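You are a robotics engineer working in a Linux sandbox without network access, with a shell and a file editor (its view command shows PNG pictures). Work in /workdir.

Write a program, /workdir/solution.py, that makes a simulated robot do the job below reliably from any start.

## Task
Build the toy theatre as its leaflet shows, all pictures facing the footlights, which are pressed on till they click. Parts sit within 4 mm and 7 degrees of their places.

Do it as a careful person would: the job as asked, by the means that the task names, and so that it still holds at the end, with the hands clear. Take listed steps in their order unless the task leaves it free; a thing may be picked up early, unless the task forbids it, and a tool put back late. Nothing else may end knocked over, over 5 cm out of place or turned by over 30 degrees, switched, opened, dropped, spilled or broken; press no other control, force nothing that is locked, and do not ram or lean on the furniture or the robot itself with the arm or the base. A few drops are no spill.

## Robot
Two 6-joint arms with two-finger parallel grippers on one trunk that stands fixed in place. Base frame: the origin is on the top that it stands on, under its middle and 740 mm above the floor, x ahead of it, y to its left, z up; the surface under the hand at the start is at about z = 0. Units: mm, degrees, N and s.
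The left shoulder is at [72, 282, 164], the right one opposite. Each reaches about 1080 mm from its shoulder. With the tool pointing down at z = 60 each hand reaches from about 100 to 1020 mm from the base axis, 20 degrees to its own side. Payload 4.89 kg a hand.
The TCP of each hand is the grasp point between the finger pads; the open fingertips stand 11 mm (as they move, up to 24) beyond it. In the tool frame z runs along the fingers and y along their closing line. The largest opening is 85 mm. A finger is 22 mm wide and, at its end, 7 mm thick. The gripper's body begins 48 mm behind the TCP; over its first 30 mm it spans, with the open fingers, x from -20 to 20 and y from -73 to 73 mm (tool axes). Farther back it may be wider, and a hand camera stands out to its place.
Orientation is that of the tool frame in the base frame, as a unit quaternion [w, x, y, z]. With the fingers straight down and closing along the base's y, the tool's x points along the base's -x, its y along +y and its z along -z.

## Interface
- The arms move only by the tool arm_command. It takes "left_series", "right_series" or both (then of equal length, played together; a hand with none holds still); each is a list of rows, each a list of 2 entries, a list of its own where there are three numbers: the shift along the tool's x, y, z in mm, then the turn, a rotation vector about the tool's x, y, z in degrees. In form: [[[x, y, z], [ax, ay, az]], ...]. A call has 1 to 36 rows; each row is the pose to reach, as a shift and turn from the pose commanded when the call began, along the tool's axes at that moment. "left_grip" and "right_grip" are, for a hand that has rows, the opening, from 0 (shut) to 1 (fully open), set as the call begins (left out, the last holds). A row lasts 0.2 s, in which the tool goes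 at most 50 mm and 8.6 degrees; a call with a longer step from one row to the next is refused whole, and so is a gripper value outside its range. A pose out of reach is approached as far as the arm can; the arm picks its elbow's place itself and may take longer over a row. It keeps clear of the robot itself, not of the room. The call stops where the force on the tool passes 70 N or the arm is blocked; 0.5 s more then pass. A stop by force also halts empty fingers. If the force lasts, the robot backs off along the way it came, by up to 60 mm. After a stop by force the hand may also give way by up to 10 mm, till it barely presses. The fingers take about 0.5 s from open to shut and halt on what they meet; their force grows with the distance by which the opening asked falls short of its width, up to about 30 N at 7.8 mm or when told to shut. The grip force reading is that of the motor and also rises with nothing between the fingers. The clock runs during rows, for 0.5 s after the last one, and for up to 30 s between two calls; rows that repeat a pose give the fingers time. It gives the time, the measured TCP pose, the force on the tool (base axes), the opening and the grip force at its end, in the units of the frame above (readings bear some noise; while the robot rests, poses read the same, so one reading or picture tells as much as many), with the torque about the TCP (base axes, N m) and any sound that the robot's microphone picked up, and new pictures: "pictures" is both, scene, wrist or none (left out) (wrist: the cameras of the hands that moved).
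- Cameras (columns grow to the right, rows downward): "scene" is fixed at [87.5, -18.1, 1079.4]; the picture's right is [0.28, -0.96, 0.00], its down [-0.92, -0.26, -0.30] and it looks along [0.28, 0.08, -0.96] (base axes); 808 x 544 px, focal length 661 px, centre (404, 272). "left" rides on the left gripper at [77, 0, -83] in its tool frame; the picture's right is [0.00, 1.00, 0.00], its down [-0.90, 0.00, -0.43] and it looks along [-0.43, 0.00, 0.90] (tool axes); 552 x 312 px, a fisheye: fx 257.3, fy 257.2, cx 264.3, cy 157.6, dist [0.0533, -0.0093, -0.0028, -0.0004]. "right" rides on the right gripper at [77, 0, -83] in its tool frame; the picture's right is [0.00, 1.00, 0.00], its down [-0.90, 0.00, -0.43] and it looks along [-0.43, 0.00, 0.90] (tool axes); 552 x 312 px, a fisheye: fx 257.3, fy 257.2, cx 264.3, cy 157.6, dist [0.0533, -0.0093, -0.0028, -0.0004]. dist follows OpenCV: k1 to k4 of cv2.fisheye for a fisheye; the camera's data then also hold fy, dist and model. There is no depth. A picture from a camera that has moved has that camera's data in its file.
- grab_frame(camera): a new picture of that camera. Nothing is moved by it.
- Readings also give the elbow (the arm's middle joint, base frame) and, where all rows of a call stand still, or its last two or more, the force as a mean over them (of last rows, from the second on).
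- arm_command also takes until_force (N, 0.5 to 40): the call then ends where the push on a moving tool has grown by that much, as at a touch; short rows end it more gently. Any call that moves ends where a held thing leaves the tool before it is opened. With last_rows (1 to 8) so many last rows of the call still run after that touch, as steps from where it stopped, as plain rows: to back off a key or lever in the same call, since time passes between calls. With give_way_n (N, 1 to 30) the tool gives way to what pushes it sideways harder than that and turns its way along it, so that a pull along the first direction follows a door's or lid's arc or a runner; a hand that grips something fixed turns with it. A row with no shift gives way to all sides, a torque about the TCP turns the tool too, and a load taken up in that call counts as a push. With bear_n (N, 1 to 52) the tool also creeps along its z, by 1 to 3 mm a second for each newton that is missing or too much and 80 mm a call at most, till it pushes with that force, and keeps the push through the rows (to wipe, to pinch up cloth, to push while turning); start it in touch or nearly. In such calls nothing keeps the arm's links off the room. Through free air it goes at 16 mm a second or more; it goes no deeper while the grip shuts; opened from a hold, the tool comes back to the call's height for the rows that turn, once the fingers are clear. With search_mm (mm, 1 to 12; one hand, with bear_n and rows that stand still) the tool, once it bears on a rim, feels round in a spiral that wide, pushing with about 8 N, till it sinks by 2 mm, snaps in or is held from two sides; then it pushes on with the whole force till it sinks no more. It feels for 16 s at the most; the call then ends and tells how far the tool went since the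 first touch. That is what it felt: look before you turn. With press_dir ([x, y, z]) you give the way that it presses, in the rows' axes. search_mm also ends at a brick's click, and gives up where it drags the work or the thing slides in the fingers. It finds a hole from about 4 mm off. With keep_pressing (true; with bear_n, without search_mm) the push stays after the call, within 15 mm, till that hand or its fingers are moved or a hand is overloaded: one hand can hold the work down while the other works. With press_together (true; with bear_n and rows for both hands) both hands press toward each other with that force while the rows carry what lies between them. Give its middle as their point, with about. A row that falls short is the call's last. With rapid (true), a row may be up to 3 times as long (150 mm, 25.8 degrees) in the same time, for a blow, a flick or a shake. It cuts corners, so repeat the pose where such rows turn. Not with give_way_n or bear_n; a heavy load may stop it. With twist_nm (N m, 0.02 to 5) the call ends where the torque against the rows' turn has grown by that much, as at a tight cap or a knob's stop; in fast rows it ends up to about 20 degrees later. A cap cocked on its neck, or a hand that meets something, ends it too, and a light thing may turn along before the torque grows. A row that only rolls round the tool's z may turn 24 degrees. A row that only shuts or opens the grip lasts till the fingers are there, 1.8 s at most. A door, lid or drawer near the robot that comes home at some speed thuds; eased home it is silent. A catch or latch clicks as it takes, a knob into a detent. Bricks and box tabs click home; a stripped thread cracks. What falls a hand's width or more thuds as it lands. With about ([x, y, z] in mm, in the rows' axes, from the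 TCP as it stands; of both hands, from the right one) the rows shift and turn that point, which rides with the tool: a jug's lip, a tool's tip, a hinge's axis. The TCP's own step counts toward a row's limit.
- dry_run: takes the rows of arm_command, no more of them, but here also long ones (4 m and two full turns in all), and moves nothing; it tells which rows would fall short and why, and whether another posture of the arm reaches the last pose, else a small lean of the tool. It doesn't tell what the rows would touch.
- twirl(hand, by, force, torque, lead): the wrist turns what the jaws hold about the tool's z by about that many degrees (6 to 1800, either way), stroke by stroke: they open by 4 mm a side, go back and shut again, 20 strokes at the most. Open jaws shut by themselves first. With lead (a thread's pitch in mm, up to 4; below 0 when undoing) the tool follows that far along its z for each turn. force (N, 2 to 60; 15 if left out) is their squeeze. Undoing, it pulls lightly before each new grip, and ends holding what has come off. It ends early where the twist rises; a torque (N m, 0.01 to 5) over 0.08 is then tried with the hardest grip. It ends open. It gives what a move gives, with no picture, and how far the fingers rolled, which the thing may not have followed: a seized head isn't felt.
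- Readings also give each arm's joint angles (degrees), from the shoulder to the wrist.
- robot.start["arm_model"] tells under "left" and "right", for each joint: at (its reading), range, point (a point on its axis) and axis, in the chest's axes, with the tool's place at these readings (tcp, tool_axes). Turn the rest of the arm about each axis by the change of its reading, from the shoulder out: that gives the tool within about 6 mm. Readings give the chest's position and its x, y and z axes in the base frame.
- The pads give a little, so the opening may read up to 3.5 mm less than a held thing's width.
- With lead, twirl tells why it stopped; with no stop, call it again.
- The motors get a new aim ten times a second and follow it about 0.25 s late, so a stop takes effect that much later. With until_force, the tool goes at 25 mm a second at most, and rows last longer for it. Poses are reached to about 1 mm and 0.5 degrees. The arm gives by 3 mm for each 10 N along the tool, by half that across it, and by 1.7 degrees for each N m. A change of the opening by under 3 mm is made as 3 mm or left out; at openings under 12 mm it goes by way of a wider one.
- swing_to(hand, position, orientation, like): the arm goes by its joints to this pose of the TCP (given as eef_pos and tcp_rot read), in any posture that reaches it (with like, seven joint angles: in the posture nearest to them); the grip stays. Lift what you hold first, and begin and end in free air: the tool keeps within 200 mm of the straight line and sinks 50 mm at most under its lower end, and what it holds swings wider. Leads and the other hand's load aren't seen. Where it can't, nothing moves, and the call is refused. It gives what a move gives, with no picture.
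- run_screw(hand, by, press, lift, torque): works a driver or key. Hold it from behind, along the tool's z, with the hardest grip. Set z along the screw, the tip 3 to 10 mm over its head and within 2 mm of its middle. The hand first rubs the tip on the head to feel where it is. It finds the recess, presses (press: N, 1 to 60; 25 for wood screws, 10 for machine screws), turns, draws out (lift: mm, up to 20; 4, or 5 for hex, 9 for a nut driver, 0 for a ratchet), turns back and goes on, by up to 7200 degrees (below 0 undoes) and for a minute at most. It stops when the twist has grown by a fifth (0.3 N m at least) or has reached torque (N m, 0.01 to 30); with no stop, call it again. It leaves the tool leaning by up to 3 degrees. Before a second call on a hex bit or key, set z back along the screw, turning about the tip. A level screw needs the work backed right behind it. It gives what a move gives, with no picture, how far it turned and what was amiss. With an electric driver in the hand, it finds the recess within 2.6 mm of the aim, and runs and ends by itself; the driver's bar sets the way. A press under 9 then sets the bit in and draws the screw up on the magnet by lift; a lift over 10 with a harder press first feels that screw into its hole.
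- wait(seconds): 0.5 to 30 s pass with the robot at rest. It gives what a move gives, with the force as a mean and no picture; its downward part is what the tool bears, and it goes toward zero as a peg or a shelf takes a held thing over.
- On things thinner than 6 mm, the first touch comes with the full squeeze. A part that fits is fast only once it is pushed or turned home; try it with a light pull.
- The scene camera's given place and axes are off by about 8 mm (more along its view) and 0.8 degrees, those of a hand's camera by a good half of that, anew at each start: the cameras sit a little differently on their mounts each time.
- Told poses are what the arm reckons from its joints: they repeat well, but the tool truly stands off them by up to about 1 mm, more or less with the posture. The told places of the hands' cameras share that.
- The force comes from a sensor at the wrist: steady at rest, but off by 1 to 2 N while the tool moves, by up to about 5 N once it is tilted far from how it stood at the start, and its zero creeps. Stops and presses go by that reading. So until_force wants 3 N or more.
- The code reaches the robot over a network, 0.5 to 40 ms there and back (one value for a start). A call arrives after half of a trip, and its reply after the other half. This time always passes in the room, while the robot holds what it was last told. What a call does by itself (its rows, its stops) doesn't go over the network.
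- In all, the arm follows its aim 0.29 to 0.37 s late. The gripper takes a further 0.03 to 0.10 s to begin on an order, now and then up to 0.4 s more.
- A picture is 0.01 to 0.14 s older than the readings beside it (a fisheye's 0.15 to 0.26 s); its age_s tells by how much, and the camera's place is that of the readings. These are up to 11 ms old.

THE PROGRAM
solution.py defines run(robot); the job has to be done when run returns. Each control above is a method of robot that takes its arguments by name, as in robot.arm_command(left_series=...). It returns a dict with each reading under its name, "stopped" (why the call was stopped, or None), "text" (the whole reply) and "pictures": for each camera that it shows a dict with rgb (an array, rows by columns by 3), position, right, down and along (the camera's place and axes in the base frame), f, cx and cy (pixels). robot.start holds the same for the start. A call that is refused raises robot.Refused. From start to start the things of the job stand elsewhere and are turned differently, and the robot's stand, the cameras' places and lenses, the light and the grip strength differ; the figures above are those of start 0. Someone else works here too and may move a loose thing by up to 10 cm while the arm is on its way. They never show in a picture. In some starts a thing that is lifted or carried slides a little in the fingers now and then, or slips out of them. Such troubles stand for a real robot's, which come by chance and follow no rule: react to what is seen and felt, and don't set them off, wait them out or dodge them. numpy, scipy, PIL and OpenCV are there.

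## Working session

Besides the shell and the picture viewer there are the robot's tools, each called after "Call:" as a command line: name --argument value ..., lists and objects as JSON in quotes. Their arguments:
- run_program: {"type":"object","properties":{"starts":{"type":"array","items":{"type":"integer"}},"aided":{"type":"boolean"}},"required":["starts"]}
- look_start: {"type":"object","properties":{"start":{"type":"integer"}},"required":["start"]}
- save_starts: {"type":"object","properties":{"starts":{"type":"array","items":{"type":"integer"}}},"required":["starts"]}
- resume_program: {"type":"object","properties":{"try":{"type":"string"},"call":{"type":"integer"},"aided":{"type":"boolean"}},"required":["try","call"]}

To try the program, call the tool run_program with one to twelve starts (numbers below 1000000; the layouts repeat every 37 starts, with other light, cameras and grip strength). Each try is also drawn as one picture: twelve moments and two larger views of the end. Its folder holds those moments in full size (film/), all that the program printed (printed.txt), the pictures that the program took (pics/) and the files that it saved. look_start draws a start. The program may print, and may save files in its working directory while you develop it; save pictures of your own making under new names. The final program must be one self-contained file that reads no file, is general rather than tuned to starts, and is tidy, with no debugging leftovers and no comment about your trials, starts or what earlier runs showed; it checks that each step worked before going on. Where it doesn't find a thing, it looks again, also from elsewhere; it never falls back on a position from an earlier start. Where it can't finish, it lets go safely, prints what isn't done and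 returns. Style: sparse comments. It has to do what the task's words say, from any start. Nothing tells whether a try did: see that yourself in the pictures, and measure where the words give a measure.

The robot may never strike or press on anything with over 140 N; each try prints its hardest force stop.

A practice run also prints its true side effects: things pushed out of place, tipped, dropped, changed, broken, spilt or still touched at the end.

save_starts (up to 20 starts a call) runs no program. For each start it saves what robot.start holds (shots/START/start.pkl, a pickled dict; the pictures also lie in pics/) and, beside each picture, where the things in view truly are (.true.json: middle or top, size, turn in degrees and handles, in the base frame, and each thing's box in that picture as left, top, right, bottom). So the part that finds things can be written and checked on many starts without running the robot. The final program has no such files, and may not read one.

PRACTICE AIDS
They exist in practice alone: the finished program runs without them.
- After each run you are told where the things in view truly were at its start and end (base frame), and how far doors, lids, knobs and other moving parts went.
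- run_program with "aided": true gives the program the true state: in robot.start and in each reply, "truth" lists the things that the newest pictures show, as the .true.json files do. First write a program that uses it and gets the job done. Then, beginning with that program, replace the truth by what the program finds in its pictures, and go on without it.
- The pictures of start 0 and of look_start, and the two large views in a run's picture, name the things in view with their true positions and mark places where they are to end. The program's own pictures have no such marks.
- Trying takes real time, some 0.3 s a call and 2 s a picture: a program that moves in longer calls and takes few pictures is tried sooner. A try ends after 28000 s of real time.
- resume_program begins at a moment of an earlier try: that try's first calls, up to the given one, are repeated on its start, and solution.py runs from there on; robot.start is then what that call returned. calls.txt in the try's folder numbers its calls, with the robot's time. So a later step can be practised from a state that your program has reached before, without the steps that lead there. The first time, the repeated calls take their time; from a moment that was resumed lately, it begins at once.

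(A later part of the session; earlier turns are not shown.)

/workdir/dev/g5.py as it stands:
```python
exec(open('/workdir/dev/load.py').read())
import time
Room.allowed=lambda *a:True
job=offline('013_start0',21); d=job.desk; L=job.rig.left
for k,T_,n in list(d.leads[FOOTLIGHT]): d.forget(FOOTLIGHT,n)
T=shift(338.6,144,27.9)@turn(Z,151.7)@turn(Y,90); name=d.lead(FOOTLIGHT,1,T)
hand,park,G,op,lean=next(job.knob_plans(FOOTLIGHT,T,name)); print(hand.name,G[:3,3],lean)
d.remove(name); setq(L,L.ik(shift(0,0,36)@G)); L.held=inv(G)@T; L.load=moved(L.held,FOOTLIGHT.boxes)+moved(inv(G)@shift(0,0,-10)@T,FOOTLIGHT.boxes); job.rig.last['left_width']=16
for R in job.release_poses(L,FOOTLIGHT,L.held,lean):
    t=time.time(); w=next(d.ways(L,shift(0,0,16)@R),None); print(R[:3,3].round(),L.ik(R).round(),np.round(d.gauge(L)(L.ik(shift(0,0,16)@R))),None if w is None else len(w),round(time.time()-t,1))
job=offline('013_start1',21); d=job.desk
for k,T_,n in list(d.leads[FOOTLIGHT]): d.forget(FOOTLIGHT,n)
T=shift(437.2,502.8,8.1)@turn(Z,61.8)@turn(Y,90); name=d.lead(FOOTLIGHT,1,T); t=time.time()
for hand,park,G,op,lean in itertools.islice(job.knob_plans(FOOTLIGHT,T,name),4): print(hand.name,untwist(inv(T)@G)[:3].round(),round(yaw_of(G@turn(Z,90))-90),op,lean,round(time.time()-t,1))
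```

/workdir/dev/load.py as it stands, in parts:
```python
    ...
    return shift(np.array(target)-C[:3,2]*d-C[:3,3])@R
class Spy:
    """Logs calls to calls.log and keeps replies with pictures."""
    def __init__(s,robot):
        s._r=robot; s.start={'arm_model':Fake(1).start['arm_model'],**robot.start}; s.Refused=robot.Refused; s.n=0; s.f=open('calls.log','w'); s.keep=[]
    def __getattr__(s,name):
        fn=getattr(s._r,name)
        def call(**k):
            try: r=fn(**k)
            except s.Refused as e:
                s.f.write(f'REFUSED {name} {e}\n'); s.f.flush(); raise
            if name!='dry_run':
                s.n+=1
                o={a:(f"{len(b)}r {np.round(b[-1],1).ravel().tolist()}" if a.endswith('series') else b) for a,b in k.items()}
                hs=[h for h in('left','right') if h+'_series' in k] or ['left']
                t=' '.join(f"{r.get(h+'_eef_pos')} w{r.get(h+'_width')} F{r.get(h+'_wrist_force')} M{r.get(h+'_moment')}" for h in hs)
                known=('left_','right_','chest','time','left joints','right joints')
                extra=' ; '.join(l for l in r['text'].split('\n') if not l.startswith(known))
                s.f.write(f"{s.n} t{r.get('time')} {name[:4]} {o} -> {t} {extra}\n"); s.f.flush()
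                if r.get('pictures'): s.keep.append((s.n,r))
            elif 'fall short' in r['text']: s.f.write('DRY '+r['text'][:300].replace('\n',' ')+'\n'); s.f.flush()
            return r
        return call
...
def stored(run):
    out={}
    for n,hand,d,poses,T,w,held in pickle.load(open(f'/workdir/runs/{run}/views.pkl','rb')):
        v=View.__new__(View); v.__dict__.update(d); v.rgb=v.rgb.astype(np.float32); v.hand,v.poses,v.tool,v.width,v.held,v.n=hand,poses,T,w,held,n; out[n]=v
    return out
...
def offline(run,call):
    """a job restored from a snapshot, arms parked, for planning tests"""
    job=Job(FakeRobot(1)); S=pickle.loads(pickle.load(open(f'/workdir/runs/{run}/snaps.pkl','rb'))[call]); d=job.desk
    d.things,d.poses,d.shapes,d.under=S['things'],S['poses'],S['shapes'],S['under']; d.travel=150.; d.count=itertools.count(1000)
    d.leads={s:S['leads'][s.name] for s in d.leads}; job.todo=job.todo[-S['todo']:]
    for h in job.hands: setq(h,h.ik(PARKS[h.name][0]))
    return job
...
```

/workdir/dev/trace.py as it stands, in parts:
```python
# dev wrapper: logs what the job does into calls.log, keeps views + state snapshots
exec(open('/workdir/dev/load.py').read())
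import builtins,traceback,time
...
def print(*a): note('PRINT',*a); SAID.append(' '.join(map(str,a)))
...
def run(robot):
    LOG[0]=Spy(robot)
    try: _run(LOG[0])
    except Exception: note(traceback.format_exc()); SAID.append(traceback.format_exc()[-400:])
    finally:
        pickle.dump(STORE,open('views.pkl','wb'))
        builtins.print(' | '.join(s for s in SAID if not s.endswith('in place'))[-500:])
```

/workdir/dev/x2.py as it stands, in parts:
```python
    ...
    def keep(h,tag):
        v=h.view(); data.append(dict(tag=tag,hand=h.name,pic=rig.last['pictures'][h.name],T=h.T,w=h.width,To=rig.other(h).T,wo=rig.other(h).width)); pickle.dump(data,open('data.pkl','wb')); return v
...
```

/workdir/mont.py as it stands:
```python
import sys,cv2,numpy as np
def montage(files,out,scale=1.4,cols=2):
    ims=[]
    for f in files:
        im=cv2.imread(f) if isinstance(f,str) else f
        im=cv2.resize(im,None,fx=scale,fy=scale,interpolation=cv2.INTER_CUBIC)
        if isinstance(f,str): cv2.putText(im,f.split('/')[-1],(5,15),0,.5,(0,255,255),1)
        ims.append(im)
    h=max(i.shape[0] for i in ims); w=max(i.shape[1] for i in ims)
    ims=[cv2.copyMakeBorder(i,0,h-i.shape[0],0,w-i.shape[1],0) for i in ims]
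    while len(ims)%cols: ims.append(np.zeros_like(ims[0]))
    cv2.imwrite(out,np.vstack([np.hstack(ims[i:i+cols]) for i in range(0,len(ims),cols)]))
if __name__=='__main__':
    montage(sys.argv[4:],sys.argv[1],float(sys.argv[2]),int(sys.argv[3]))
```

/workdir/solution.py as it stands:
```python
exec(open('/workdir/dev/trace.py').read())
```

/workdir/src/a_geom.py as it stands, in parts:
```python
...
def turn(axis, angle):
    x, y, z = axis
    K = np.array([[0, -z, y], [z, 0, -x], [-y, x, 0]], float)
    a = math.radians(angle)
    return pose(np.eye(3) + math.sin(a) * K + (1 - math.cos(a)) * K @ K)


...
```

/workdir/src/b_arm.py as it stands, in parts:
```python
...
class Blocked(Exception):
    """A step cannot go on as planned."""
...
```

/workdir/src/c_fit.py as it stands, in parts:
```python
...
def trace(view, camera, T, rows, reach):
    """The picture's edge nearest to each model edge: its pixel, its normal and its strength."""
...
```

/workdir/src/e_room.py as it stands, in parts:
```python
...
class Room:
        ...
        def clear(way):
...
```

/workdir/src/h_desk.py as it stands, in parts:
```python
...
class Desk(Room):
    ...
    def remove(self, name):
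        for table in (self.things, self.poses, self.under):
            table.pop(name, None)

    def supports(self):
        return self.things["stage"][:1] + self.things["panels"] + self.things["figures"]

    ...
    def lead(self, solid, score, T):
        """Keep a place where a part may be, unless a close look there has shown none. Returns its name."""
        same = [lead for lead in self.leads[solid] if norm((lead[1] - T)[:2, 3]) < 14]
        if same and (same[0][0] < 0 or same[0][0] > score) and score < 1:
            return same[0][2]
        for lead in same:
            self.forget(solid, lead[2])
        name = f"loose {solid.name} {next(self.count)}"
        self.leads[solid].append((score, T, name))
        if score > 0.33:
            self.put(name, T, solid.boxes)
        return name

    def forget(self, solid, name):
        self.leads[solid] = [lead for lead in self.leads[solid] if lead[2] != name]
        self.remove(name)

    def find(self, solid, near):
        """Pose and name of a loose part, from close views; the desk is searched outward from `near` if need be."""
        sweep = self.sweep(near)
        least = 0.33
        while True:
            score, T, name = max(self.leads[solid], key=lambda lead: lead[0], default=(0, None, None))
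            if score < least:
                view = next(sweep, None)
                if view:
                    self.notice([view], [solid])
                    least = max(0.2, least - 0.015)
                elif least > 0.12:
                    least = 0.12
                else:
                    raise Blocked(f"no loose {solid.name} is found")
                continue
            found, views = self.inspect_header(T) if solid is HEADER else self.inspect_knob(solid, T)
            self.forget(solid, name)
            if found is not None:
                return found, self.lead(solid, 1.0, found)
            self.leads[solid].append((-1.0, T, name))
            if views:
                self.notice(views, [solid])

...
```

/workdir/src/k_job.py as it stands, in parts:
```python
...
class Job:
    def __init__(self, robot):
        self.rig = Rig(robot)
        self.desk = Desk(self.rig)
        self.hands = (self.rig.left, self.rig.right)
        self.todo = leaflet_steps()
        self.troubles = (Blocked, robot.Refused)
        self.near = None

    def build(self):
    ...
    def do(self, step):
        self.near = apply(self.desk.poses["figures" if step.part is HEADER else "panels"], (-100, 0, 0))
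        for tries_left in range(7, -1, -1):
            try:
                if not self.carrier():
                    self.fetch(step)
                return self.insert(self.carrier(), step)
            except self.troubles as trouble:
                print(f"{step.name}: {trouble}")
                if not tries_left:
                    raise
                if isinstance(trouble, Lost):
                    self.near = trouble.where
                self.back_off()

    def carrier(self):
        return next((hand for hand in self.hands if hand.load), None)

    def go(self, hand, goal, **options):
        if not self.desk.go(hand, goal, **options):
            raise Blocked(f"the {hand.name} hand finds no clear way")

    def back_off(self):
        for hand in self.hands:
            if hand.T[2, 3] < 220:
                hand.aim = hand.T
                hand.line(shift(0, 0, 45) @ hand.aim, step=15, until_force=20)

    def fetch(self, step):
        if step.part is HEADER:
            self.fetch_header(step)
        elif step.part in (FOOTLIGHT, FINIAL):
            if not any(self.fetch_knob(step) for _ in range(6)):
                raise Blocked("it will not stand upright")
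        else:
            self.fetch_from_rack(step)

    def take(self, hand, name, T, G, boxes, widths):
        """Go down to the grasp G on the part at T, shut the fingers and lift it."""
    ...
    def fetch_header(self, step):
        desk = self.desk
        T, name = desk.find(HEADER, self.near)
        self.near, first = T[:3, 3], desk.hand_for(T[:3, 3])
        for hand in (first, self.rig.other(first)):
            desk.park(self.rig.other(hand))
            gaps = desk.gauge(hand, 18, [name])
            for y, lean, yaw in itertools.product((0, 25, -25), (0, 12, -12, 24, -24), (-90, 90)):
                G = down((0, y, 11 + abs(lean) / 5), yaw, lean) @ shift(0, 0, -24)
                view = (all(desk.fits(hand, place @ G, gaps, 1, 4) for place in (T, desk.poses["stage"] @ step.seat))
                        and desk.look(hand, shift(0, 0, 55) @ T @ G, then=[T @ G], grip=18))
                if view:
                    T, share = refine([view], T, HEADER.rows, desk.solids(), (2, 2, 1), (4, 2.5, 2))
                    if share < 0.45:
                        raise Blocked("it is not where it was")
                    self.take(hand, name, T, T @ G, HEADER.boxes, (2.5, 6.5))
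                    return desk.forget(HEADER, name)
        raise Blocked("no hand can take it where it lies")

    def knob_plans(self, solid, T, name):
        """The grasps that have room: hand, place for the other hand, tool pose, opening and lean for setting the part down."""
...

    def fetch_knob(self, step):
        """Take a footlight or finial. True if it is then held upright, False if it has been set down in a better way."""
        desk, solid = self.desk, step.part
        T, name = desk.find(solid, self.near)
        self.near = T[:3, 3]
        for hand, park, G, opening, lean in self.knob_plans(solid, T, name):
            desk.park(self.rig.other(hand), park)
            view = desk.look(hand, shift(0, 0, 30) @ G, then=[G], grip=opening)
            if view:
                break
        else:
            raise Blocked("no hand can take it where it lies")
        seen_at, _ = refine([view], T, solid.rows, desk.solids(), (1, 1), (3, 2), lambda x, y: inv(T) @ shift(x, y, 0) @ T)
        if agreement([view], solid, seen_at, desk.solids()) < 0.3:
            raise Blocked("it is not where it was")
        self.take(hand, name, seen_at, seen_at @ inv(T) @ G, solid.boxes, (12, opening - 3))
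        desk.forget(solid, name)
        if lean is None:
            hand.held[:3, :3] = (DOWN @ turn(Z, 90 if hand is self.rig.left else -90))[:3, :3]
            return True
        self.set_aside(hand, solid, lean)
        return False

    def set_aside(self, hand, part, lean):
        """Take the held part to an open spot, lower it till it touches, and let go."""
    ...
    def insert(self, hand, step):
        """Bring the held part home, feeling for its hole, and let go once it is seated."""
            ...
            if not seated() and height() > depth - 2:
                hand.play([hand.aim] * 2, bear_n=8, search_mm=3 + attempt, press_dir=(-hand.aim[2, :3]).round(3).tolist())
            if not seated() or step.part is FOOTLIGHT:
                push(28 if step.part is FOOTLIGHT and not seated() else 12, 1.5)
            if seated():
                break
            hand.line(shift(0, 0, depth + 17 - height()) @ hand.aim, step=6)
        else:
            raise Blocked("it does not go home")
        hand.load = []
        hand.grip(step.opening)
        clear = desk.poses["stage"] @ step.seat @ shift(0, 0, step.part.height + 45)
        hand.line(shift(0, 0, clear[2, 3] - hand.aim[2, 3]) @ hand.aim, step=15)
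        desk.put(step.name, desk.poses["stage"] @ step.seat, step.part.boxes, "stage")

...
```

```bash
cd /workdir && python - <<'EOF'
def sub(path, a, b, n=1):
    s=open(path).read(); assert a in s, (path,a); open(path,'w').write(s.replace(a,b,n))
k='src/k_job.py'
s=open(k).read()
a=s.index('        for tries_left in range(7'); b=s.index('    def carrier')
s=s[:a]+'''        failures = 0
        for _ in range(30):
            hand = next((hand for hand in self.hands if hand.load), None)
            try:
                if hand is None:
                    self.fetch(step)
                elif self.lean is not None:
                    self.set_aside(hand, step.part, self.lean)
                else:
                    return self.insert(hand, step)
            except self.troubles as trouble:
                print(f"{step.name}: {trouble}")
                failures += 1
                if failures > 5:
                    raise
                if isinstance(trouble, Lost):
                    self.near = trouble.where
                self.back_off()
        raise Blocked("it will not stand upright")

'''+s[s.index('    def go(self'):]
s=s.replace('''        self.near = None
''','''        self.near, self.lean = None, None
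''')
s=s.replace('''        if step.part is HEADER:
            self.fetch_header(step)
        elif step.part in (FOOTLIGHT, FINIAL):
            if not any(self.fetch_knob(step) for _ in range(6)):
                raise Blocked("it will not stand upright")
''','''        self.lean = None
        if step.part is HEADER:
            self.fetch_header(step)
        elif step.part in (FOOTLIGHT, FINIAL):
            self.fetch_knob(step.part)
''')
s=s.replace('''    def fetch_knob(self, step):
        """Take a footlight or finial. True if it is then held upright, False if it has been set down in a better way."""
        desk, solid = self.desk, step.part
''','''    def fetch_knob(self, solid):
        """Take a footlight or finial; if it cannot be fitted with that grasp, `lean` tells how to set it down better."""
        desk = self.desk
''')
s=s.replace("for hand, park, G, opening, lean in self.knob_plans(solid, T, name):","for hand, park, G, opening, self.lean in self.knob_plans(solid, T, name):")
s=s.replace('''        desk.forget(solid, name)
        if lean is None:
            hand.held[:3, :3] = (DOWN @ turn(Z, 90 if hand is self.rig.left else -90))[:3, :3]
            return True
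        self.set_aside(hand, solid, lean)
        return False
''','''        if self.lean is None:
            hand.held[:3, :3] = (DOWN @ turn(Z, 90 if hand is self.rig.left else -90))[:3, :3]
''')
s=s.replace('''                    self.take(hand, name, T, T @ G, HEADER.boxes, (2.5, 6.5))
                    return desk.forget(HEADER, name)
''','''                    return self.take(hand, name, T, T @ G, HEADER.boxes, (2.5, 6.5))
''')
s=s.replace('''        else:
            raise Blocked("it does not go home")
''','''        else:
            self.lean = 0 if step.part in (FOOTLIGHT, FINIAL) else None
            raise Blocked("it does not go home")
''')
open(k,'w').write(s)
h='src/h_desk.py'
sub(h,'''            table.pop(name, None)
''','''            table.pop(name, None)
        for leads in self.leads.values():
            leads[:] = [lead for lead in leads if lead[2] != name]
''')
sub(h,'''    def forget(self, solid, name):
        self.leads[solid] = [lead for lead in self.leads[solid] if lead[2] != name]
        self.remove(name)

''','')
sub(h,"self.forget(solid, lead[2])","self.remove(lead[2])")
sub(h,"self.forget(solid, name)","self.remove(name)")
sub(h,'''                else:
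                    raise Blocked(f"no loose''','''                else:
                    self.leads[solid].clear()
                    raise Blocked(f"no loose''')
sub('dev/load.py',"            try: r=fn(**k)\n","            if getattr(s,'t',0)-s.start.get('time',0)>CAP[0]: raise RuntimeError('dev time cap')\n            try: r=fn(**k); s.t=r.get('time',s.t) if name!='dry_run' else s.t\n")
sub('dev/load.py',"s.keep=[]","s.keep=[]; s.t=0")
sub('dev/load.py',"class Spy:","CAP=[1100]\nclass Spy:")
sub('dev/load.py',"                if r.get('pictures'): s.keep.append((s.n,r))\n","")
sub('dev/trace.py',"[-500:])","[-160:])")
sub('dev/trace.py',"SAID.append(traceback.format_exc()[-400:])","SAID.append(traceback.format_exc()[-100:])")
EOF
sed -i 's/d.forget(FOOTLIGHT,n)/d.remove(n)/' dev/g5.py; python dev/g5.py | tail -2; python -m pyflakes --version 2>/dev/null; nproc
```

```text
left [-20.  -2.   4.] -90 31 15 0.5
left [-20.  -2.   4.] 90 31 -15 0.6
2
```

Call:
run_program --starts '[0,1,2,4,9,13,15,17,18,26,33,36]'

```text
start 0: the program ran to its end; ended at 529 s after 354 calls; force stops 0; side effects: none; picture: runs/014_start0/film.png
truly, at the start (base frame, mm): theatre stage middle [336.0, 134.0, 14.0], turned -90.0 degrees; waves panel middle [291.0, 379.0, 27.0], turned -90.0 degrees; sailing boat figure middle [417.0, -189.0, 44.0], turned -89.0 degrees; whale figure middle [415.0, -90.0, 37.0], turned -89.0 degrees; lighthouse figure middle [486.0, -128.0, 58.0], turned -89.0 degrees; houses panel middle [361.0, 379.0, 41.0], turned -90.0 degrees; fir tree figure middle [487.0, -198.0, 59.0], turned -89.0 degrees; clock tower figure middle [484.0, -58.0, 60.0], turned -89.0 degrees; hills panel middle [431.0, 379.0, 54.0], turned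 -90.0 degrees; sky panel middle [503.0, 379.0, 68.0], turned -90.0 degrees; pillar middle [419.0, -284.0, 77.0], turned -89.0 degrees; finial middle [263.0, 430.0, 25.0], turned -16.0 degrees; pillar middle [489.0, -283.0, 77.0], turned -89.0 degrees; finial middle [159.0, 480.0, 16.0], turned -86.0 degrees; theatre header middle [224.0, -16.0, 28.0], turned -3.0 degrees; footlight middle [314.0, 254.0, 9.0], turned 158.0 degrees
truly, at the end (base frame, mm): theatre stage middle [341.0, 133.0, 14.0], turned -91.0 degrees; waves panel middle [336.0, 147.0, 38.0], turned -30.0 degrees; sailing boat figure middle [417.0, -189.0, 44.0], turned -89.0 degrees; whale figure middle [415.0, -90.0, 37.0], turned -89.0 degrees; lighthouse figure middle [486.0, -128.0, 58.0], turned -89.0 degrees; houses panel middle [362.0, 379.0, 41.0], turned -90.0 degrees; fir tree figure middle [487.0, -198.0, 59.0], turned -89.0 degrees; clock tower figure middle [484.0, -58.0, 60.0], turned -89.0 degrees; hills panel middle [432.0, 379.0, 54.0], turned -90.0 degrees; sky panel middle [500.0, 379.0, 68.0], turned -90.0 degrees; pillar middle [419.0, -284.0, 77.0], turned -89.0 degrees; finial middle [264.0, 430.0, 25.0], turned -16.0 degrees; pillar middle [489.0, -283.0, 77.0], turned -89.0 degrees; finial middle [159.0, 480.0, 16.0], turned -86.0 degrees; theatre header middle [224.0, -16.0, 28.0], turned -3.0 degrees; footlight middle [261.0, 174.0, 29.0], turned 174.0 degrees
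opped: it does not go home. Not done: waves, whale, boat, houses, lighthouse, hills, clock tower, fir tree, sky, pillar 1, pillar 2, header, finial 1, finial 2.

start 1: the program ran to its end; ended at 716 s after 412 calls; force stops 0; side effects: none; picture: runs/014_start1/film.png
truly, at the start (base frame, mm): theatre stage middle [314.0, 40.0, 14.0], turned -87.0 degrees; waves panel middle [291.0, 279.0, 27.0], turned -90.0 degrees; sailing boat figure middle [390.0, -295.0, 44.0], turned -87.0 degrees; whale figure middle [385.0, -195.0, 37.0], turned -87.0 degrees; lighthouse figure middle [457.0, -231.0, 58.0], turned -87.0 degrees; houses panel middle [361.0, 279.0, 41.0], turned -90.0 degrees; fir tree figure middle [460.0, -301.0, 59.0], turned -87.0 degrees; clock tower figure middle [453.0, -161.0, 60.0], turned -87.0 degrees; hills panel middle [431.0, 279.0, 54.0], turned -90.0 degrees; sky panel middle [503.0, 279.0, 68.0], turned -90.0 degrees; pillar middle [395.0, -389.0, 77.0], turned -87.0 degrees; finial middle [196.0, 348.0, 16.0], turned -18.0 degrees; pillar middle [465.0, -386.0, 77.0], turned -87.0 degrees; finial middle [262.0, 462.0, 25.0], turned -48.0 degrees; theatre header middle [252.0, -135.0, 30.0], turned 13.0 degrees; footlight middle [441.0, 510.0, 8.0], turned 154.0 degrees
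truly, at the end (base frame, mm): theatre stage middle [315.0, 41.0, 14.0], turned -87.0 degrees; waves panel middle [264.0, 38.0, 25.0], turned -87.0 degrees; sailing boat figure middle [282.0, 80.0, 42.0], turned -87.0 degrees; whale figure middle [286.0, 14.0, 35.0], turned -87.0 degrees; lighthouse figure middle [308.0, -23.0, 56.0], turned -87.0 degrees; houses panel middle [329.0, 41.0, 39.0], turned -88.0 degrees; fir tree figure middle [348.0, 103.0, 57.0], turned -87.0 degrees; clock tower figure middle [351.0, 48.0, 58.0], turned -87.0 degrees; hills panel middle [375.0, 43.0, 52.0], turned -87.0 degrees; sky panel middle [393.0, 44.0, 66.0], turned -87.0 degrees; pillar middle [233.0, 135.0, 75.0], turned -87.0 degrees; finial middle [234.0, 135.0, 148.0], turned 104.0 degrees; pillar middle [242.0, -60.0, 75.0], turned -86.0 degrees; finial middle [243.0, -60.0, 148.0], turned 14.0 degrees; theatre header middle [238.0, 38.0, 146.0], turned -87.0 degrees; footlight middle [234.0, 77.0, 29.0], turned 71.0 degrees
The theatre is built.

start 2: the program ran to its end; ended at 584 s after 325 calls; force stops 0; side effects: none; picture: runs/014_start2/film.png
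truly, at the start (base frame, mm): theatre stage middle [355.0, -6.0, 14.0], turned -92.0 degrees; waves panel middle [291.0, 229.0, 27.0], turned -90.0 degrees; sailing boat figure middle [394.0, -341.0, 44.0], turned -86.0 degrees; whale figure middle [387.0, -242.0, 37.0], turned -86.0 degrees; lighthouse figure middle [460.0, -276.0, 58.0], turned -86.0 degrees; houses panel middle [361.0, 229.0, 41.0], turned -90.0 degrees; fir tree figure middle [465.0, -346.0, 59.0], turned -86.0 degrees; clock tower figure middle [455.0, -206.0, 60.0], turned -86.0 degrees; hills panel middle [431.0, 229.0, 54.0], turned -90.0 degrees; sky panel middle [503.0, 229.0, 68.0], turned -90.0 degrees; pillar middle [401.0, -436.0, 77.0], turned -86.0 degrees; finial middle [508.0, 62.0, 16.0], turned 34.0 degrees; pillar middle [471.0, -431.0, 77.0], turned -86.0 degrees; finial middle [240.0, 244.0, 8.0], turned -89.0 degrees; theatre header middle [195.0, -229.0, 28.0], turned -156.0 degrees; footlight middle [577.0, 377.0, 9.0], turned 121.0 degrees
truly, at the end (base frame, mm): theatre stage middle [355.0, -6.0, 14.0], turned -92.0 degrees; waves panel middle [303.0, -4.0, 25.0], turned -92.0 degrees; sailing boat figure middle [327.0, 35.0, 42.0], turned -92.0 degrees; whale figure middle [323.0, -31.0, 35.0], turned -92.0 degrees; lighthouse figure middle [345.0, -70.0, 56.0], turned -92.0 degrees; houses panel middle [369.0, -6.0, 39.0], turned -92.0 degrees; fir tree figure middle [393.0, 53.0, 57.0], turned -92.0 degrees; clock tower figure middle [389.0, -2.0, 58.0], turned -92.0 degrees; hills panel middle [415.0, -8.0, 52.0], turned -92.0 degrees; sky panel middle [435.0, -9.0, 66.0], turned -92.0 degrees; pillar middle [281.0, 95.0, 75.0], turned -92.0 degrees; finial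 middle [280.0, 95.0, 148.0], turned -133.0 degrees; pillar middle [274.0, -102.0, 75.0], turned -92.0 degrees; finial middle [274.0, -102.0, 148.0], turned 179.0 degrees; theatre header middle [277.0, -3.0, 146.0], turned -92.0 degrees; footlight middle [274.0, -43.0, 29.0], turned 28.0 degrees
The theatre is built.

start 4: the program ran to its end; ended at 518 s after 347 calls; force stops 0; side effects: none; picture: runs/014_start4/film.png
truly, at the start (base frame, mm): theatre stage middle [349.0, 118.0, 14.0], turned -89.0 degrees; waves panel middle [291.0, 379.0, 27.0], turned -90.0 degrees; sailing boat figure middle [421.0, -191.0, 44.0], turned -90.0 degrees; whale figure middle [421.0, -91.0, 37.0], turned -90.0 degrees; lighthouse figure middle [491.0, -131.0, 58.0], turned -90.0 degrees; houses panel middle [361.0, 379.0, 41.0], turned -90.0 degrees; fir tree figure middle [491.0, -201.0, 59.0], turned -90.0 degrees; clock tower figure middle [491.0, -61.0, 60.0], turned -90.0 degrees; hills panel middle [432.0, 379.0, 54.0], turned -90.0 degrees; sky panel middle [503.0, 379.0, 68.0], turned -90.0 degrees; pillar middle [421.0, -286.0, 77.0], turned -90.0 degrees; finial middle [466.0, 211.0, 8.0], turned 7.0 degrees; pillar middle [491.0, -286.0, 77.0], turned -90.0 degrees; finial middle [185.0, 473.0, 16.0], turned -166.0 degrees; theatre header middle [679.0, -203.0, 21.0], turned -98.0 degrees; footlight middle [180.0, 183.0, 9.0], turned -4.0 degrees
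truly, at the end (base frame, mm): theatre stage middle [356.0, 117.0, 14.0], turned -90.0 degrees; waves panel middle [348.0, 126.0, 22.0], turned -43.0 degrees; sailing boat figure middle [421.0, -191.0, 44.0], turned -90.0 degrees; whale figure middle [421.0, -91.0, 37.0], turned -90.0 degrees; lighthouse figure middle [491.0, -131.0, 58.0], turned -90.0 degrees; houses panel middle [362.0, 379.0, 41.0], turned -90.0 degrees; fir tree figure middle [491.0, -201.0, 59.0], turned -90.0 degrees; clock tower figure middle [491.0, -61.0, 60.0], turned -90.0 degrees; hills panel middle [432.0, 379.0, 54.0], turned -90.0 degrees; sky panel middle [505.0, 379.0, 68.0], turned -90.0 degrees; pillar middle [421.0, -286.0, 77.0], turned -90.0 degrees; finial middle [466.0, 211.0, 8.0], turned 7.0 degrees; pillar middle [491.0, -286.0, 77.0], turned -90.0 degrees; finial middle [185.0, 473.0, 16.0], turned -166.0 degrees; theatre header middle [679.0, -203.0, 21.0], turned -98.0 degrees; footlight middle [276.0, 157.0, 29.0], turned -94.0 degrees
opped: it does not go home. Not done: waves, whale, boat, houses, lighthouse, hills, clock tower, fir tree, sky, pillar 1, pillar 2, header, finial 1, finial 2.

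start 9: the program ran to its end; ended at 706 s after 395 calls; force stops 0; side effects: none; picture: runs/014_start9/film.png
truly, at the start (base frame, mm): theatre stage middle [316.0, -4.0, 14.0], turned -93.0 degrees; waves panel middle [291.0, 229.0, 27.0], turned -90.0 degrees; sailing boat figure middle [389.0, -346.0, 44.0], turned -94.0 degrees; whale figure middle [396.0, -247.0, 37.0], turned -94.0 degrees; lighthouse figure middle [463.0, -292.0, 58.0], turned -94.0 degrees; houses panel middle [361.0, 229.0, 41.0], turned -90.0 degrees; fir tree figure middle [458.0, -362.0, 59.0], turned -94.0 degrees; clock tower figure middle [468.0, -222.0, 60.0], turned -94.0 degrees; hills panel middle [431.0, 229.0, 54.0], turned -90.0 degrees; sky panel middle [503.0, 229.0, 68.0], turned -90.0 degrees; pillar middle [381.0, -441.0, 77.0], turned -94.0 degrees; finial middle [258.0, 274.0, 25.0], turned 29.0 degrees; pillar middle [451.0, -446.0, 77.0], turned -94.0 degrees; finial middle [480.0, 465.0, 8.0], turned -7.0 degrees; theatre header middle [532.0, -365.0, 27.0], turned 66.0 degrees; footlight middle [168.0, 313.0, 9.0], turned -97.0 degrees
truly, at the end (base frame, mm): theatre stage middle [317.0, -5.0, 14.0], turned -93.0 degrees; waves panel middle [265.0, -3.0, 25.0], turned -93.0 degrees; sailing boat figure middle [289.0, 37.0, 42.0], turned -93.0 degrees; whale figure middle [285.0, -29.0, 35.0], turned -93.0 degrees; lighthouse figure middle [305.0, -68.0, 56.0], turned -93.0 degrees; houses panel middle [331.0, -6.0, 39.0], turned -93.0 degrees; fir tree figure middle [356.0, 53.0, 57.0], turned -93.0 degrees; clock tower figure middle [355.0, -1.0, 58.0], turned -93.0 degrees; hills panel middle [377.0, -8.0, 52.0], turned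 -93.0 degrees; sky panel middle [396.0, -10.0, 66.0], turned -93.0 degrees; pillar middle [244.0, 97.0, 75.0], turned -93.0 degrees; finial middle [244.0, 98.0, 148.0], turned -64.0 degrees; pillar middle [233.0, -99.0, 75.0], turned -93.0 degrees; finial middle [234.0, -99.0, 148.0], turned -40.0 degrees; theatre header middle [238.0, -1.0, 146.0], turned -93.0 degrees; footlight middle [239.0, 39.0, 29.0], turned -25.0 degrees
footlight 1: it is not where it was | houses: it does not go home | The theatre is built.

start 13: the program ran to its end; ended at 628 s after 354 calls; force stops 0; side effects: none; picture: runs/014_start13/film.png
truly, at the start (base frame, mm): theatre stage middle [348.0, 38.0, 14.0], turned -89.0 degrees; waves panel middle [291.0, 279.0, 27.0], turned -90.0 degrees; sailing boat figure middle [404.0, -288.0, 44.0], turned -89.0 degrees; whale figure middle [401.0, -188.0, 37.0], turned -89.0 degrees; lighthouse figure middle [472.0, -226.0, 58.0], turned -89.0 degrees; houses panel middle [361.0, 279.0, 41.0], turned -90.0 degrees; fir tree figure middle [474.0, -296.0, 59.0], turned -89.0 degrees; clock tower figure middle [470.0, -156.0, 60.0], turned -89.0 degrees; hills panel middle [431.0, 279.0, 54.0], turned -90.0 degrees; sky panel middle [503.0, 279.0, 68.0], turned -90.0 degrees; pillar middle [406.0, -383.0, 77.0], turned -89.0 degrees; finial middle [58.0, 147.0, 16.0], turned -120.0 degrees; pillar middle [476.0, -381.0, 77.0], turned -89.0 degrees; finial middle [427.0, 488.0, 25.0], turned 29.0 degrees; theatre header middle [246.0, -234.0, 30.0], turned -140.0 degrees; footlight middle [135.0, 313.0, 9.0], turned 155.0 degrees
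truly, at the end (base frame, mm): theatre stage middle [350.0, 39.0, 14.0], turned -89.0 degrees; waves panel middle [298.0, 38.0, 25.0], turned -89.0 degrees; sailing boat figure middle [320.0, 79.0, 42.0], turned -89.0 degrees; whale figure middle [321.0, 12.0, 35.0], turned -89.0 degrees; lighthouse figure middle [343.0, -25.0, 56.0], turned -89.0 degrees; houses panel middle [364.0, 39.0, 39.0], turned -89.0 degrees; fir tree figure middle [388.0, 99.0, 57.0], turned -89.0 degrees; clock tower figure middle [388.0, 45.0, 58.0], turned -89.0 degrees; hills panel middle [410.0, 40.0, 52.0], turned -89.0 degrees; sky panel middle [429.0, 39.0, 66.0], turned -89.0 degrees; pillar middle [271.0, 136.0, 75.0], turned -89.0 degrees; finial middle [271.0, 136.0, 148.0], turned 152.0 degrees; pillar middle [274.0, -60.0, 75.0], turned -89.0 degrees; finial middle [274.0, -60.0, 148.0], turned -62.0 degrees; theatre header middle [273.0, 37.0, 146.0], turned -89.0 degrees; footlight middle [270.0, 78.0, 29.0], turned -67.0 degrees
The theatre is built.

start 15: the program ran to its end; ended at 545 s after 360 calls; force stops 0; side effects: none; picture: runs/014_start15/film.png
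truly, at the start (base frame, mm): theatre stage middle [336.0, 134.0, 14.0], turned -90.0 degrees; waves panel middle [291.0, 379.0, 27.0], turned -90.0 degrees; sailing boat figure middle [381.0, -182.0, 44.0], turned -92.0 degrees; whale figure middle [386.0, -82.0, 37.0], turned -92.0 degrees; lighthouse figure middle [454.0, -125.0, 58.0], turned -92.0 degrees; houses panel middle [361.0, 379.0, 41.0], turned -90.0 degrees; fir tree figure middle [451.0, -195.0, 59.0], turned -92.0 degrees; clock tower figure middle [457.0, -55.0, 60.0], turned -92.0 degrees; hills panel middle [431.0, 379.0, 54.0], turned -90.0 degrees; sky panel middle [503.0, 379.0, 68.0], turned -90.0 degrees; pillar middle [377.0, -277.0, 77.0], turned -92.0 degrees; finial middle [463.0, 620.0, 16.0], turned -51.0 degrees; pillar middle [447.0, -280.0, 77.0], turned -92.0 degrees; finial middle [501.0, 243.0, 16.0], turned -52.0 degrees; theatre header middle [344.0, -192.0, 30.0], turned -90.0 degrees; footlight middle [224.0, 369.0, 8.0], turned 168.0 degrees
truly, at the end (base frame, mm): theatre stage middle [344.0, 133.0, 14.0], turned -90.0 degrees; waves panel middle [339.0, 147.0, 38.0], turned -30.0 degrees; sailing boat figure middle [381.0, -182.0, 44.0], turned -92.0 degrees; whale figure middle [386.0, -82.0, 37.0], turned -92.0 degrees; lighthouse figure middle [454.0, -125.0, 58.0], turned -92.0 degrees; houses panel middle [361.0, 379.0, 41.0], turned -90.0 degrees; fir tree figure middle [451.0, -195.0, 59.0], turned -92.0 degrees; clock tower figure middle [457.0, -55.0, 60.0], turned -92.0 degrees; hills panel middle [431.0, 379.0, 54.0], turned -90.0 degrees; sky panel middle [503.0, 379.0, 68.0], turned -90.0 degrees; pillar middle [377.0, -277.0, 77.0], turned -92.0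 degrees; finial middle [463.0, 620.0, 16.0], turned -51.0 degrees; pillar middle [447.0, -280.0, 77.0], turned -92.0 degrees; finial middle [501.0, 243.0, 16.0], turned -52.0 degrees; theatre header middle [344.0, -192.0, 30.0], turned -90.0 degrees; footlight middle [265.0, 173.0, 29.0], turned -96.0 degrees
opped: it does not go home. Not done: waves, whale, boat, houses, lighthouse, hills, clock tower, fir tree, sky, pillar 1, pillar 2, header, finial 1, finial 2.

start 17: the program ran to its end; ended at 1103 s after 558 calls; force stops 0; side effects: none; picture: runs/014_start17/film.png
truly, at the start (base frame, mm): theatre stage middle [361.0, 35.0, 14.0], turned -89.0 degrees; waves panel middle [291.0, 279.0, 27.0], turned -90.0 degrees; sailing boat figure middle [391.0, -286.0, 44.0], turned -93.0 degrees; whale figure middle [396.0, -187.0, 37.0], turned -93.0 degrees; lighthouse figure middle [464.0, -230.0, 58.0], turned -93.0 degrees; houses panel middle [361.0, 279.0, 41.0], turned -90.0 degrees; fir tree figure middle [461.0, -300.0, 59.0], turned -93.0 degrees; clock tower figure middle [467.0, -160.0, 60.0], turned -93.0 degrees; hills panel middle [431.0, 279.0, 54.0], turned -90.0 degrees; sky panel middle [503.0, 279.0, 68.0], turned -90.0 degrees; pillar middle [387.0, -381.0, 77.0], turned -93.0 degrees; finial middle [218.0, 298.0, 16.0], turned -173.0 degrees; pillar middle [457.0, -385.0, 77.0], turned -93.0 degrees; finial middle [654.0, 462.0, 17.0], turned 78.0 degrees; theatre header middle [203.0, -230.0, 27.0], turned 60.0 degrees; footlight middle [193.0, 410.0, 9.0], turned 149.0 degrees
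truly, at the end (base frame, mm): theatre stage middle [361.0, 36.0, 14.0], turned -90.0 degrees; waves panel middle [310.0, 36.0, 25.0], turned -90.0 degrees; sailing boat figure middle [330.0, 76.0, 42.0], turned -90.0 degrees; whale figure middle [333.0, 9.0, 35.0], turned -90.0 degrees; lighthouse figure middle [354.0, -28.0, 56.0], turned -89.0 degrees; houses panel middle [376.0, 36.0, 39.0], turned -90.0 degrees; fir tree figure middle [397.0, 96.0, 57.0], turned -90.0 degrees; clock tower figure middle [399.0, 42.0, 58.0], turned -90.0 degrees; hills panel middle [421.0, 36.0, 52.0], turned -90.0 degrees; sky panel middle [441.0, 36.0, 66.0], turned -89.0 degrees; pillar middle [282.0, 133.0, 75.0], turned -89.0 degrees; finial middle [283.0, 134.0, 148.0], turned -67.0 degrees; pillar middle [284.0, -63.0, 75.0], turned -90.0 degrees; finial middle [653.0, 460.0, 16.0], turned 79.0 degrees; theatre header middle [284.0, 36.0, 146.0], turned -90.0 degrees; footlight middle [281.0, 75.0, 29.0], turned 75.0 degrees
tattr(self.robot, name)(**arguments)
  File "<string>", line 28, in call
RuntimeError: dev time cap

start 18: the program ran to its end; ended at 327 s after 188 calls; force stops 0; side effects: none; picture: runs/014_start18/film.png
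truly, at the start (base frame, mm): theatre stage middle [216.0, 88.0, 14.0], turned -94.0 degrees; waves panel middle [191.0, 329.0, 27.0], turned -90.0 degrees; sailing boat figure middle [302.0, -232.0, 44.0], turned -89.0 degrees; whale figure middle [301.0, -133.0, 37.0], turned -89.0 degrees; lighthouse figure middle [371.0, -172.0, 58.0], turned -89.0 degrees; houses panel middle [261.0, 329.0, 41.0], turned -90.0 degrees; fir tree figure middle [372.0, -242.0, 59.0], turned -89.0 degrees; clock tower figure middle [371.0, -102.0, 60.0], turned -89.0 degrees; hills panel middle [331.0, 329.0, 54.0], turned -90.0 degrees; sky panel middle [403.0, 329.0, 68.0], turned -90.0 degrees; pillar middle [303.0, -327.0, 77.0], turned -89.0 degrees; finial middle [501.0, 512.0, 16.0], turned 113.0 degrees; pillar middle [373.0, -327.0, 77.0], turned -89.0 degrees; finial middle [159.0, 490.0, 25.0], turned -77.0 degrees; theatre header middle [228.0, -294.0, 30.0], turned 91.0 degrees; footlight middle [137.0, 306.0, 9.0], turned -131.0 degrees
truly, at the end (base frame, mm): theatre stage middle [216.0, 90.0, 14.0], turned -94.0 degrees; waves panel middle [191.0, 329.0, 27.0], turned -90.0 degrees; sailing boat figure middle [302.0, -232.0, 44.0], turned -89.0 degrees; whale figure middle [301.0, -133.0, 37.0], turned -89.0 degrees; lighthouse figure middle [371.0, -172.0, 58.0], turned -89.0 degrees; houses panel middle [261.0, 329.0, 41.0], turned -90.0 degrees; fir tree figure middle [372.0, -242.0, 59.0], turned -89.0 degrees; clock tower figure middle [371.0, -102.0, 60.0], turned -89.0 degrees; hills panel middle [331.0, 329.0, 54.0], turned -90.0 degrees; sky panel middle [403.0, 329.0, 68.0], turned -90.0 degrees; pillar middle [303.0, -327.0, 77.0], turned -89.0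 degrees; finial middle [501.0, 512.0, 16.0], turned 113.0 degrees; pillar middle [373.0, -327.0, 77.0], turned -89.0 degrees; theatre header middle [228.0, -294.0, 30.0], turned 91.0 degrees; footlight middle [133.0, 55.0, 29.0], turned 171.0 degrees; footlight middle [139.0, 135.0, 29.0], turned 109.0 degrees
ft hand finds no clear way. Not done: waves, whale, boat, houses, lighthouse, hills, clock tower, fir tree, sky, pillar 1, pillar 2, header, finial 1, finial 2.

start 26: the program ran to its end; ended at 856 s after 500 calls; force stops 0; side effects: none; picture: runs/014_start26/film.png
truly, at the start (base frame, mm): theatre stage middle [345.0, 28.0, 14.0], turned -90.0 degrees; waves panel middle [291.0, 279.0, 27.0], turned -90.0 degrees; sailing boat figure middle [379.0, -292.0, 44.0], turned -89.0 degrees; whale figure middle [377.0, -192.0, 37.0], turned -89.0 degrees; lighthouse figure middle [448.0, -231.0, 58.0], turned -89.0 degrees; houses panel middle [361.0, 279.0, 41.0], turned -90.0 degrees; fir tree figure middle [449.0, -301.0, 59.0], turned -89.0 degrees; clock tower figure middle [447.0, -161.0, 60.0], turned -89.0 degrees; hills panel middle [431.0, 279.0, 54.0], turned -90.0 degrees; sky panel middle [503.0, 279.0, 68.0], turned -90.0 degrees; pillar middle [380.0, -387.0, 77.0], turned -89.0 degrees; finial middle [149.0, 174.0, 16.0], turned -72.0 degrees; pillar middle [450.0, -386.0, 77.0], turned -89.0 degrees; finial middle [579.0, 424.0, 8.0], turned 57.0 degrees; theatre header middle [236.0, -343.0, 30.0], turned -159.0 degrees; footlight middle [133.0, 300.0, 9.0], turned 41.0 degrees
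truly, at the end (base frame, mm): theatre stage middle [344.0, 33.0, 14.0], turned -89.0 degrees; waves panel middle [292.0, 33.0, 25.0], turned -89.0 degrees; sailing boat figure middle [316.0, 73.0, 42.0], turned -89.0 degrees; whale figure middle [315.0, 7.0, 35.0], turned -89.0 degrees; lighthouse figure middle [335.0, -31.0, 56.0], turned -89.0 degrees; houses panel middle [358.0, 34.0, 39.0], turned -89.0 degrees; fir tree figure middle [305.0, -197.0, 59.0], turned -150.0 degrees; clock tower figure middle [378.0, 39.0, 58.0], turned -89.0 degrees; hills panel middle [405.0, 34.0, 52.0], turned -89.0 degrees; sky panel middle [502.0, 279.0, 68.0], turned -90.0 degrees; pillar middle [381.0, -387.0, 77.0], turned -89.0 degrees; finial middle [149.0, 174.0, 16.0], turned -72.0 degrees; pillar middle [451.0, -386.0, 77.0], turned -89.0 degrees; finial middle [579.0, 424.0, 8.0], turned 57.0 degrees; theatre header middle [238.0, -343.0, 30.0], turned -159.0 degrees; footlight middle [265.0, -7.0, 29.0], turned -156.0 degrees
ee: it does not go home | fir tree: it does not go home | Stopped: it does not go home. Not done: fir tree, sky, pillar 1, pillar 2, header, finial 1, finial 2.

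start 33: the program ran to its end; ended at 718 s after 402 calls; force stops 0; side effects: none; picture: runs/014_start33/film.png
truly, at the start (base frame, mm): theatre stage middle [336.0, 34.0, 14.0], turned -90.0 degrees; waves panel middle [291.0, 279.0, 27.0], turned -90.0 degrees; sailing boat figure middle [418.0, -278.0, 44.0], turned -90.0 degrees; whale figure middle [419.0, -179.0, 37.0], turned -90.0 degrees; lighthouse figure middle [488.0, -219.0, 58.0], turned -90.0 degrees; houses panel middle [361.0, 279.0, 41.0], turned -90.0 degrees; fir tree figure middle [488.0, -289.0, 59.0], turned -90.0 degrees; clock tower figure middle [489.0, -149.0, 60.0], turned -90.0 degrees; hills panel middle [431.0, 279.0, 54.0], turned -90.0 degrees; sky panel middle [503.0, 279.0, 68.0], turned -90.0 degrees; pillar middle [418.0, -373.0, 77.0], turned -90.0 degrees; finial middle [240.0, 322.0, 8.0], turned -89.0 degrees; pillar middle [488.0, -374.0, 77.0], turned -90.0 degrees; finial middle [573.0, 466.0, 16.0], turned -72.0 degrees; theatre header middle [256.0, -262.0, 30.0], turned 80.0 degrees; footlight middle [245.0, 223.0, 8.0], turned -73.0 degrees
truly, at the end (base frame, mm): theatre stage middle [341.0, 35.0, 14.0], turned -90.0 degrees; waves panel middle [289.0, 35.0, 25.0], turned -90.0 degrees; sailing boat figure middle [311.0, 76.0, 42.0], turned -90.0 degrees; whale figure middle [311.0, 9.0, 35.0], turned -90.0 degrees; lighthouse figure middle [330.0, -28.0, 56.0], turned -90.0 degrees; houses panel middle [355.0, 35.0, 39.0], turned -90.0 degrees; fir tree figure middle [376.0, 95.0, 57.0], turned -90.0 degrees; clock tower figure middle [377.0, 40.0, 58.0], turned -90.0 degrees; hills panel middle [401.0, 35.0, 52.0], turned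 -90.0 degrees; sky panel middle [421.0, 34.0, 66.0], turned -90.0 degrees; pillar middle [264.0, 133.0, 75.0], turned -90.0 degrees; finial middle [264.0, 133.0, 148.0], turned 45.0 degrees; pillar middle [262.0, -62.0, 75.0], turned -90.0 degrees; finial middle [263.0, -62.0, 148.0], turned -159.0 degrees; theatre header middle [262.0, 36.0, 146.0], turned -90.0 degrees; footlight middle [261.0, 75.0, 29.0], turned 173.0 degrees
The theatre is built.

start 36: the program ran to its end; ended at 700 s after 408 calls; force stops 0; side effects: none; picture: runs/014_start36/film.png
truly, at the start (base frame, mm): theatre stage middle [352.0, 129.0, 14.0], turned -90.0 degrees; waves panel middle [291.0, 379.0, 27.0], turned -90.0 degrees; sailing boat figure middle [383.0, -197.0, 44.0], turned -92.0 degrees; whale figure middle [386.0, -98.0, 37.0], turned -92.0 degrees; lighthouse figure middle [455.0, -139.0, 58.0], turned -92.0 degrees; houses panel middle [361.0, 379.0, 41.0], turned -90.0 degrees; fir tree figure middle [452.0, -209.0, 59.0], turned -92.0 degrees; clock tower figure middle [457.0, -69.0, 60.0], turned -92.0 degrees; hills panel middle [431.0, 379.0, 54.0], turned -90.0 degrees; sky panel middle [503.0, 379.0, 68.0], turned -90.0 degrees; pillar middle [380.0, -292.0, 77.0], turned -92.0 degrees; finial middle [476.0, 615.0, 8.0], turned 10.0 degrees; pillar middle [450.0, -294.0, 77.0], turned -92.0 degrees; finial middle [287.0, 534.0, 25.0], turned -28.0 degrees; theatre header middle [261.0, -153.0, 30.0], turned 87.0 degrees; footlight middle [195.0, 223.0, 9.0], turned -112.0 degrees
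truly, at the end (base frame, mm): theatre stage middle [352.0, 130.0, 14.0], turned -90.0 degrees; waves panel middle [300.0, 129.0, 25.0], turned -90.0 degrees; sailing boat figure middle [322.0, 170.0, 42.0], turned -90.0 degrees; whale figure middle [322.0, 103.0, 35.0], turned -90.0 degrees; lighthouse figure middle [346.0, 66.0, 56.0], turned -90.0 degrees; houses panel middle [367.0, 129.0, 39.0], turned -90.0 degrees; fir tree figure middle [388.0, 189.0, 57.0], turned -90.0 degrees; clock tower figure middle [388.0, 135.0, 58.0], turned -90.0 degrees; hills panel middle [412.0, 129.0, 52.0], turned -90.0 degrees; sky panel middle [435.0, 129.0, 66.0], turned -90.0 degrees; pillar middle [275.0, 228.0, 75.0], turned -90.0 degrees; finial middle [273.0, 32.0, 148.0], turned 101.0 degrees; pillar middle [274.0, 32.0, 75.0], turned -90.0 degrees; finial middle [274.0, 228.0, 148.0], turned -118.0 degrees; theatre header middle [274.0, 131.0, 146.0], turned -90.0 degrees; footlight middle [272.0, 90.0, 29.0], turned -112.0 degrees
 way | header: the right hand finds no clear way | header: the right hand finds no clear way | header: the right hand finds no clear way | The theatre is built.
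```

```bash
cd /workdir
python dev/sum.py 014 | cut -c1-560
```

```text
0 529s/292: fo1@23: R R 2 0 0 | waves@77: 11 10 6 16 11 4 4 13 4 4 4 13 11 3 3 [it does not go home] 75 3 3 3 13 12 3 3 13 11 3 3 13 3 3 3! 75 10 3 3 13 3 3 3 13 12 3 3 12 11 4 4! 74 4 4 4 14 3 3 3 13 11 4 3 13 11 3 3! 75 10 3 3 13 11 4 4 13 4 4 4 14 3 3 3! 75 3 3 3 13 3 3 3 13 3 3 3 13 11 3 3! [it does not go home. ] R
1 716s/322: fo1@23: R R 5 0 0 | boat@106: 11 11 11 13 10 0 | hills@152: 11 11 10 13 0 | clock@173: 3 3 3 16 0 | p2@232: 17 17 S 4 4 17 0 | fi1@268: R -1 | fi2@294: R -1 [The theatre is built.]
2 584s/248: fi2@219: R -1 [The theatre is built.]
4 518s/289: fo2@38: R 5 2 0 | waves@67: 11 10 8 16 10 4 4 14 11 3 3 13 12 3 3 [it does not go home] 75 10 3 3 13 11 3 3 12 4 4 4 13 4 4 4! 75 12 4 4 13 12 3 3 13 11 3 3 13 11 3 3! 75 3 3 3 13 10 3 3 13 3 3 3 13 11 3 3! 75 3 3 3 13 3 3 3 13 3 3 3 13 12 4 3! 75 10 4 4 13 4 3 3 13 12 3 3 13 4 4 4! [it does not go home. ] R
9 706s/307: fo1@23: [it is not where it was] x R 5 0 0 | house@110: 9 5 5 15 3 3 2 13 4 3 3 13 3 3 2 [it does not go home] 75 2 2 -6 7 0 | fi2@281: R 0 [The theatre is built.]
13 628s/272: fo1@23: R 5 0 0 | fo2@52: R R 1 0 0 | fi2@258: -2 [The theatre is built.]
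15 545s/295: fo1@23: D*3 R R 5 0 1 | waves@78: 11 10 6 16 5 4 4 13 4 4 4 13 3 3 3 [it does not go home] 75 4 4 4 14 3 3 3 12 4 4 4 13 10 3 3! 75 3 3 3 12 11 4 4 13 3 3 3 12 11 3 3! 75 4 4 4 13 11 4 3 13 4 4 3 13 4 4 4! 75 3 3 3 13 4 3 3 14 9 3 3 12 4 3 3! 75 4 3 3 13 4 3 3 12 11 4 4 13 4 4 4! [it does not go home. ] R
17 1103s/351: fo1@23: D*42 R 2 0 0 | fo2@56: R 1 0 0 | heade@221: D*6 -2 | fi1@234: R 0 | fi2@261: x x x x x x x x x x x x x x x x x x x x x x x x | CRASH
18 327s/113: fo1@23: R 2 0 0 | fo2@50: D*9 R R R 2 0 0 | waves@108: D*3 [the left hand finds no clear way] D*3! D*3! D*3! D*3! D*3! [the left hand finds no clear way. ]
26 856s/406: fo1@23: R 2 0 0 | fo2@51: D*12 R 1 0 0 | hills@147: 17 7 7 20 10 0 | fir t@181: 14 14 S 12 12 13 13 13 S 11 11 12 12 12 S 12 12 12 13 13 S 11 12 [it does not go home] 74 12 12 S 10 10 12 12 12 S 8 8 12 10 10 10 13 10 10 9! 75 10 10 10 13 10 10 10 13 10 10 10 13 10 10 10! 75 10 10 10 13 10 10 10 13 10 10 10 13 10 10 10! 75 10 10 10 13 9 9 9 13 10 10 10 13 10 10 10! 75 10 10 10 13 10 10 10 13 10 10 10 13 10 10 10! [it does not go home. ] R
33 718s/312: fo1@23: R R 5 1 1 | waves@79: 15 5 5 17 11 11 S 0 | house@127: 11 11 10 13 10 0 | fi1@253: R R -3 | fi2@297: -2 [The theatre is built.]
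36 700s/278: fo1@23: D*3 R 0 0 | fo2@51: D*45 R 1 0 0 | heade@218: [the right hand finds no clear way] -36! 9! 54! 99 -1 | fi2@252: R -1 [The theatre is built.]
```

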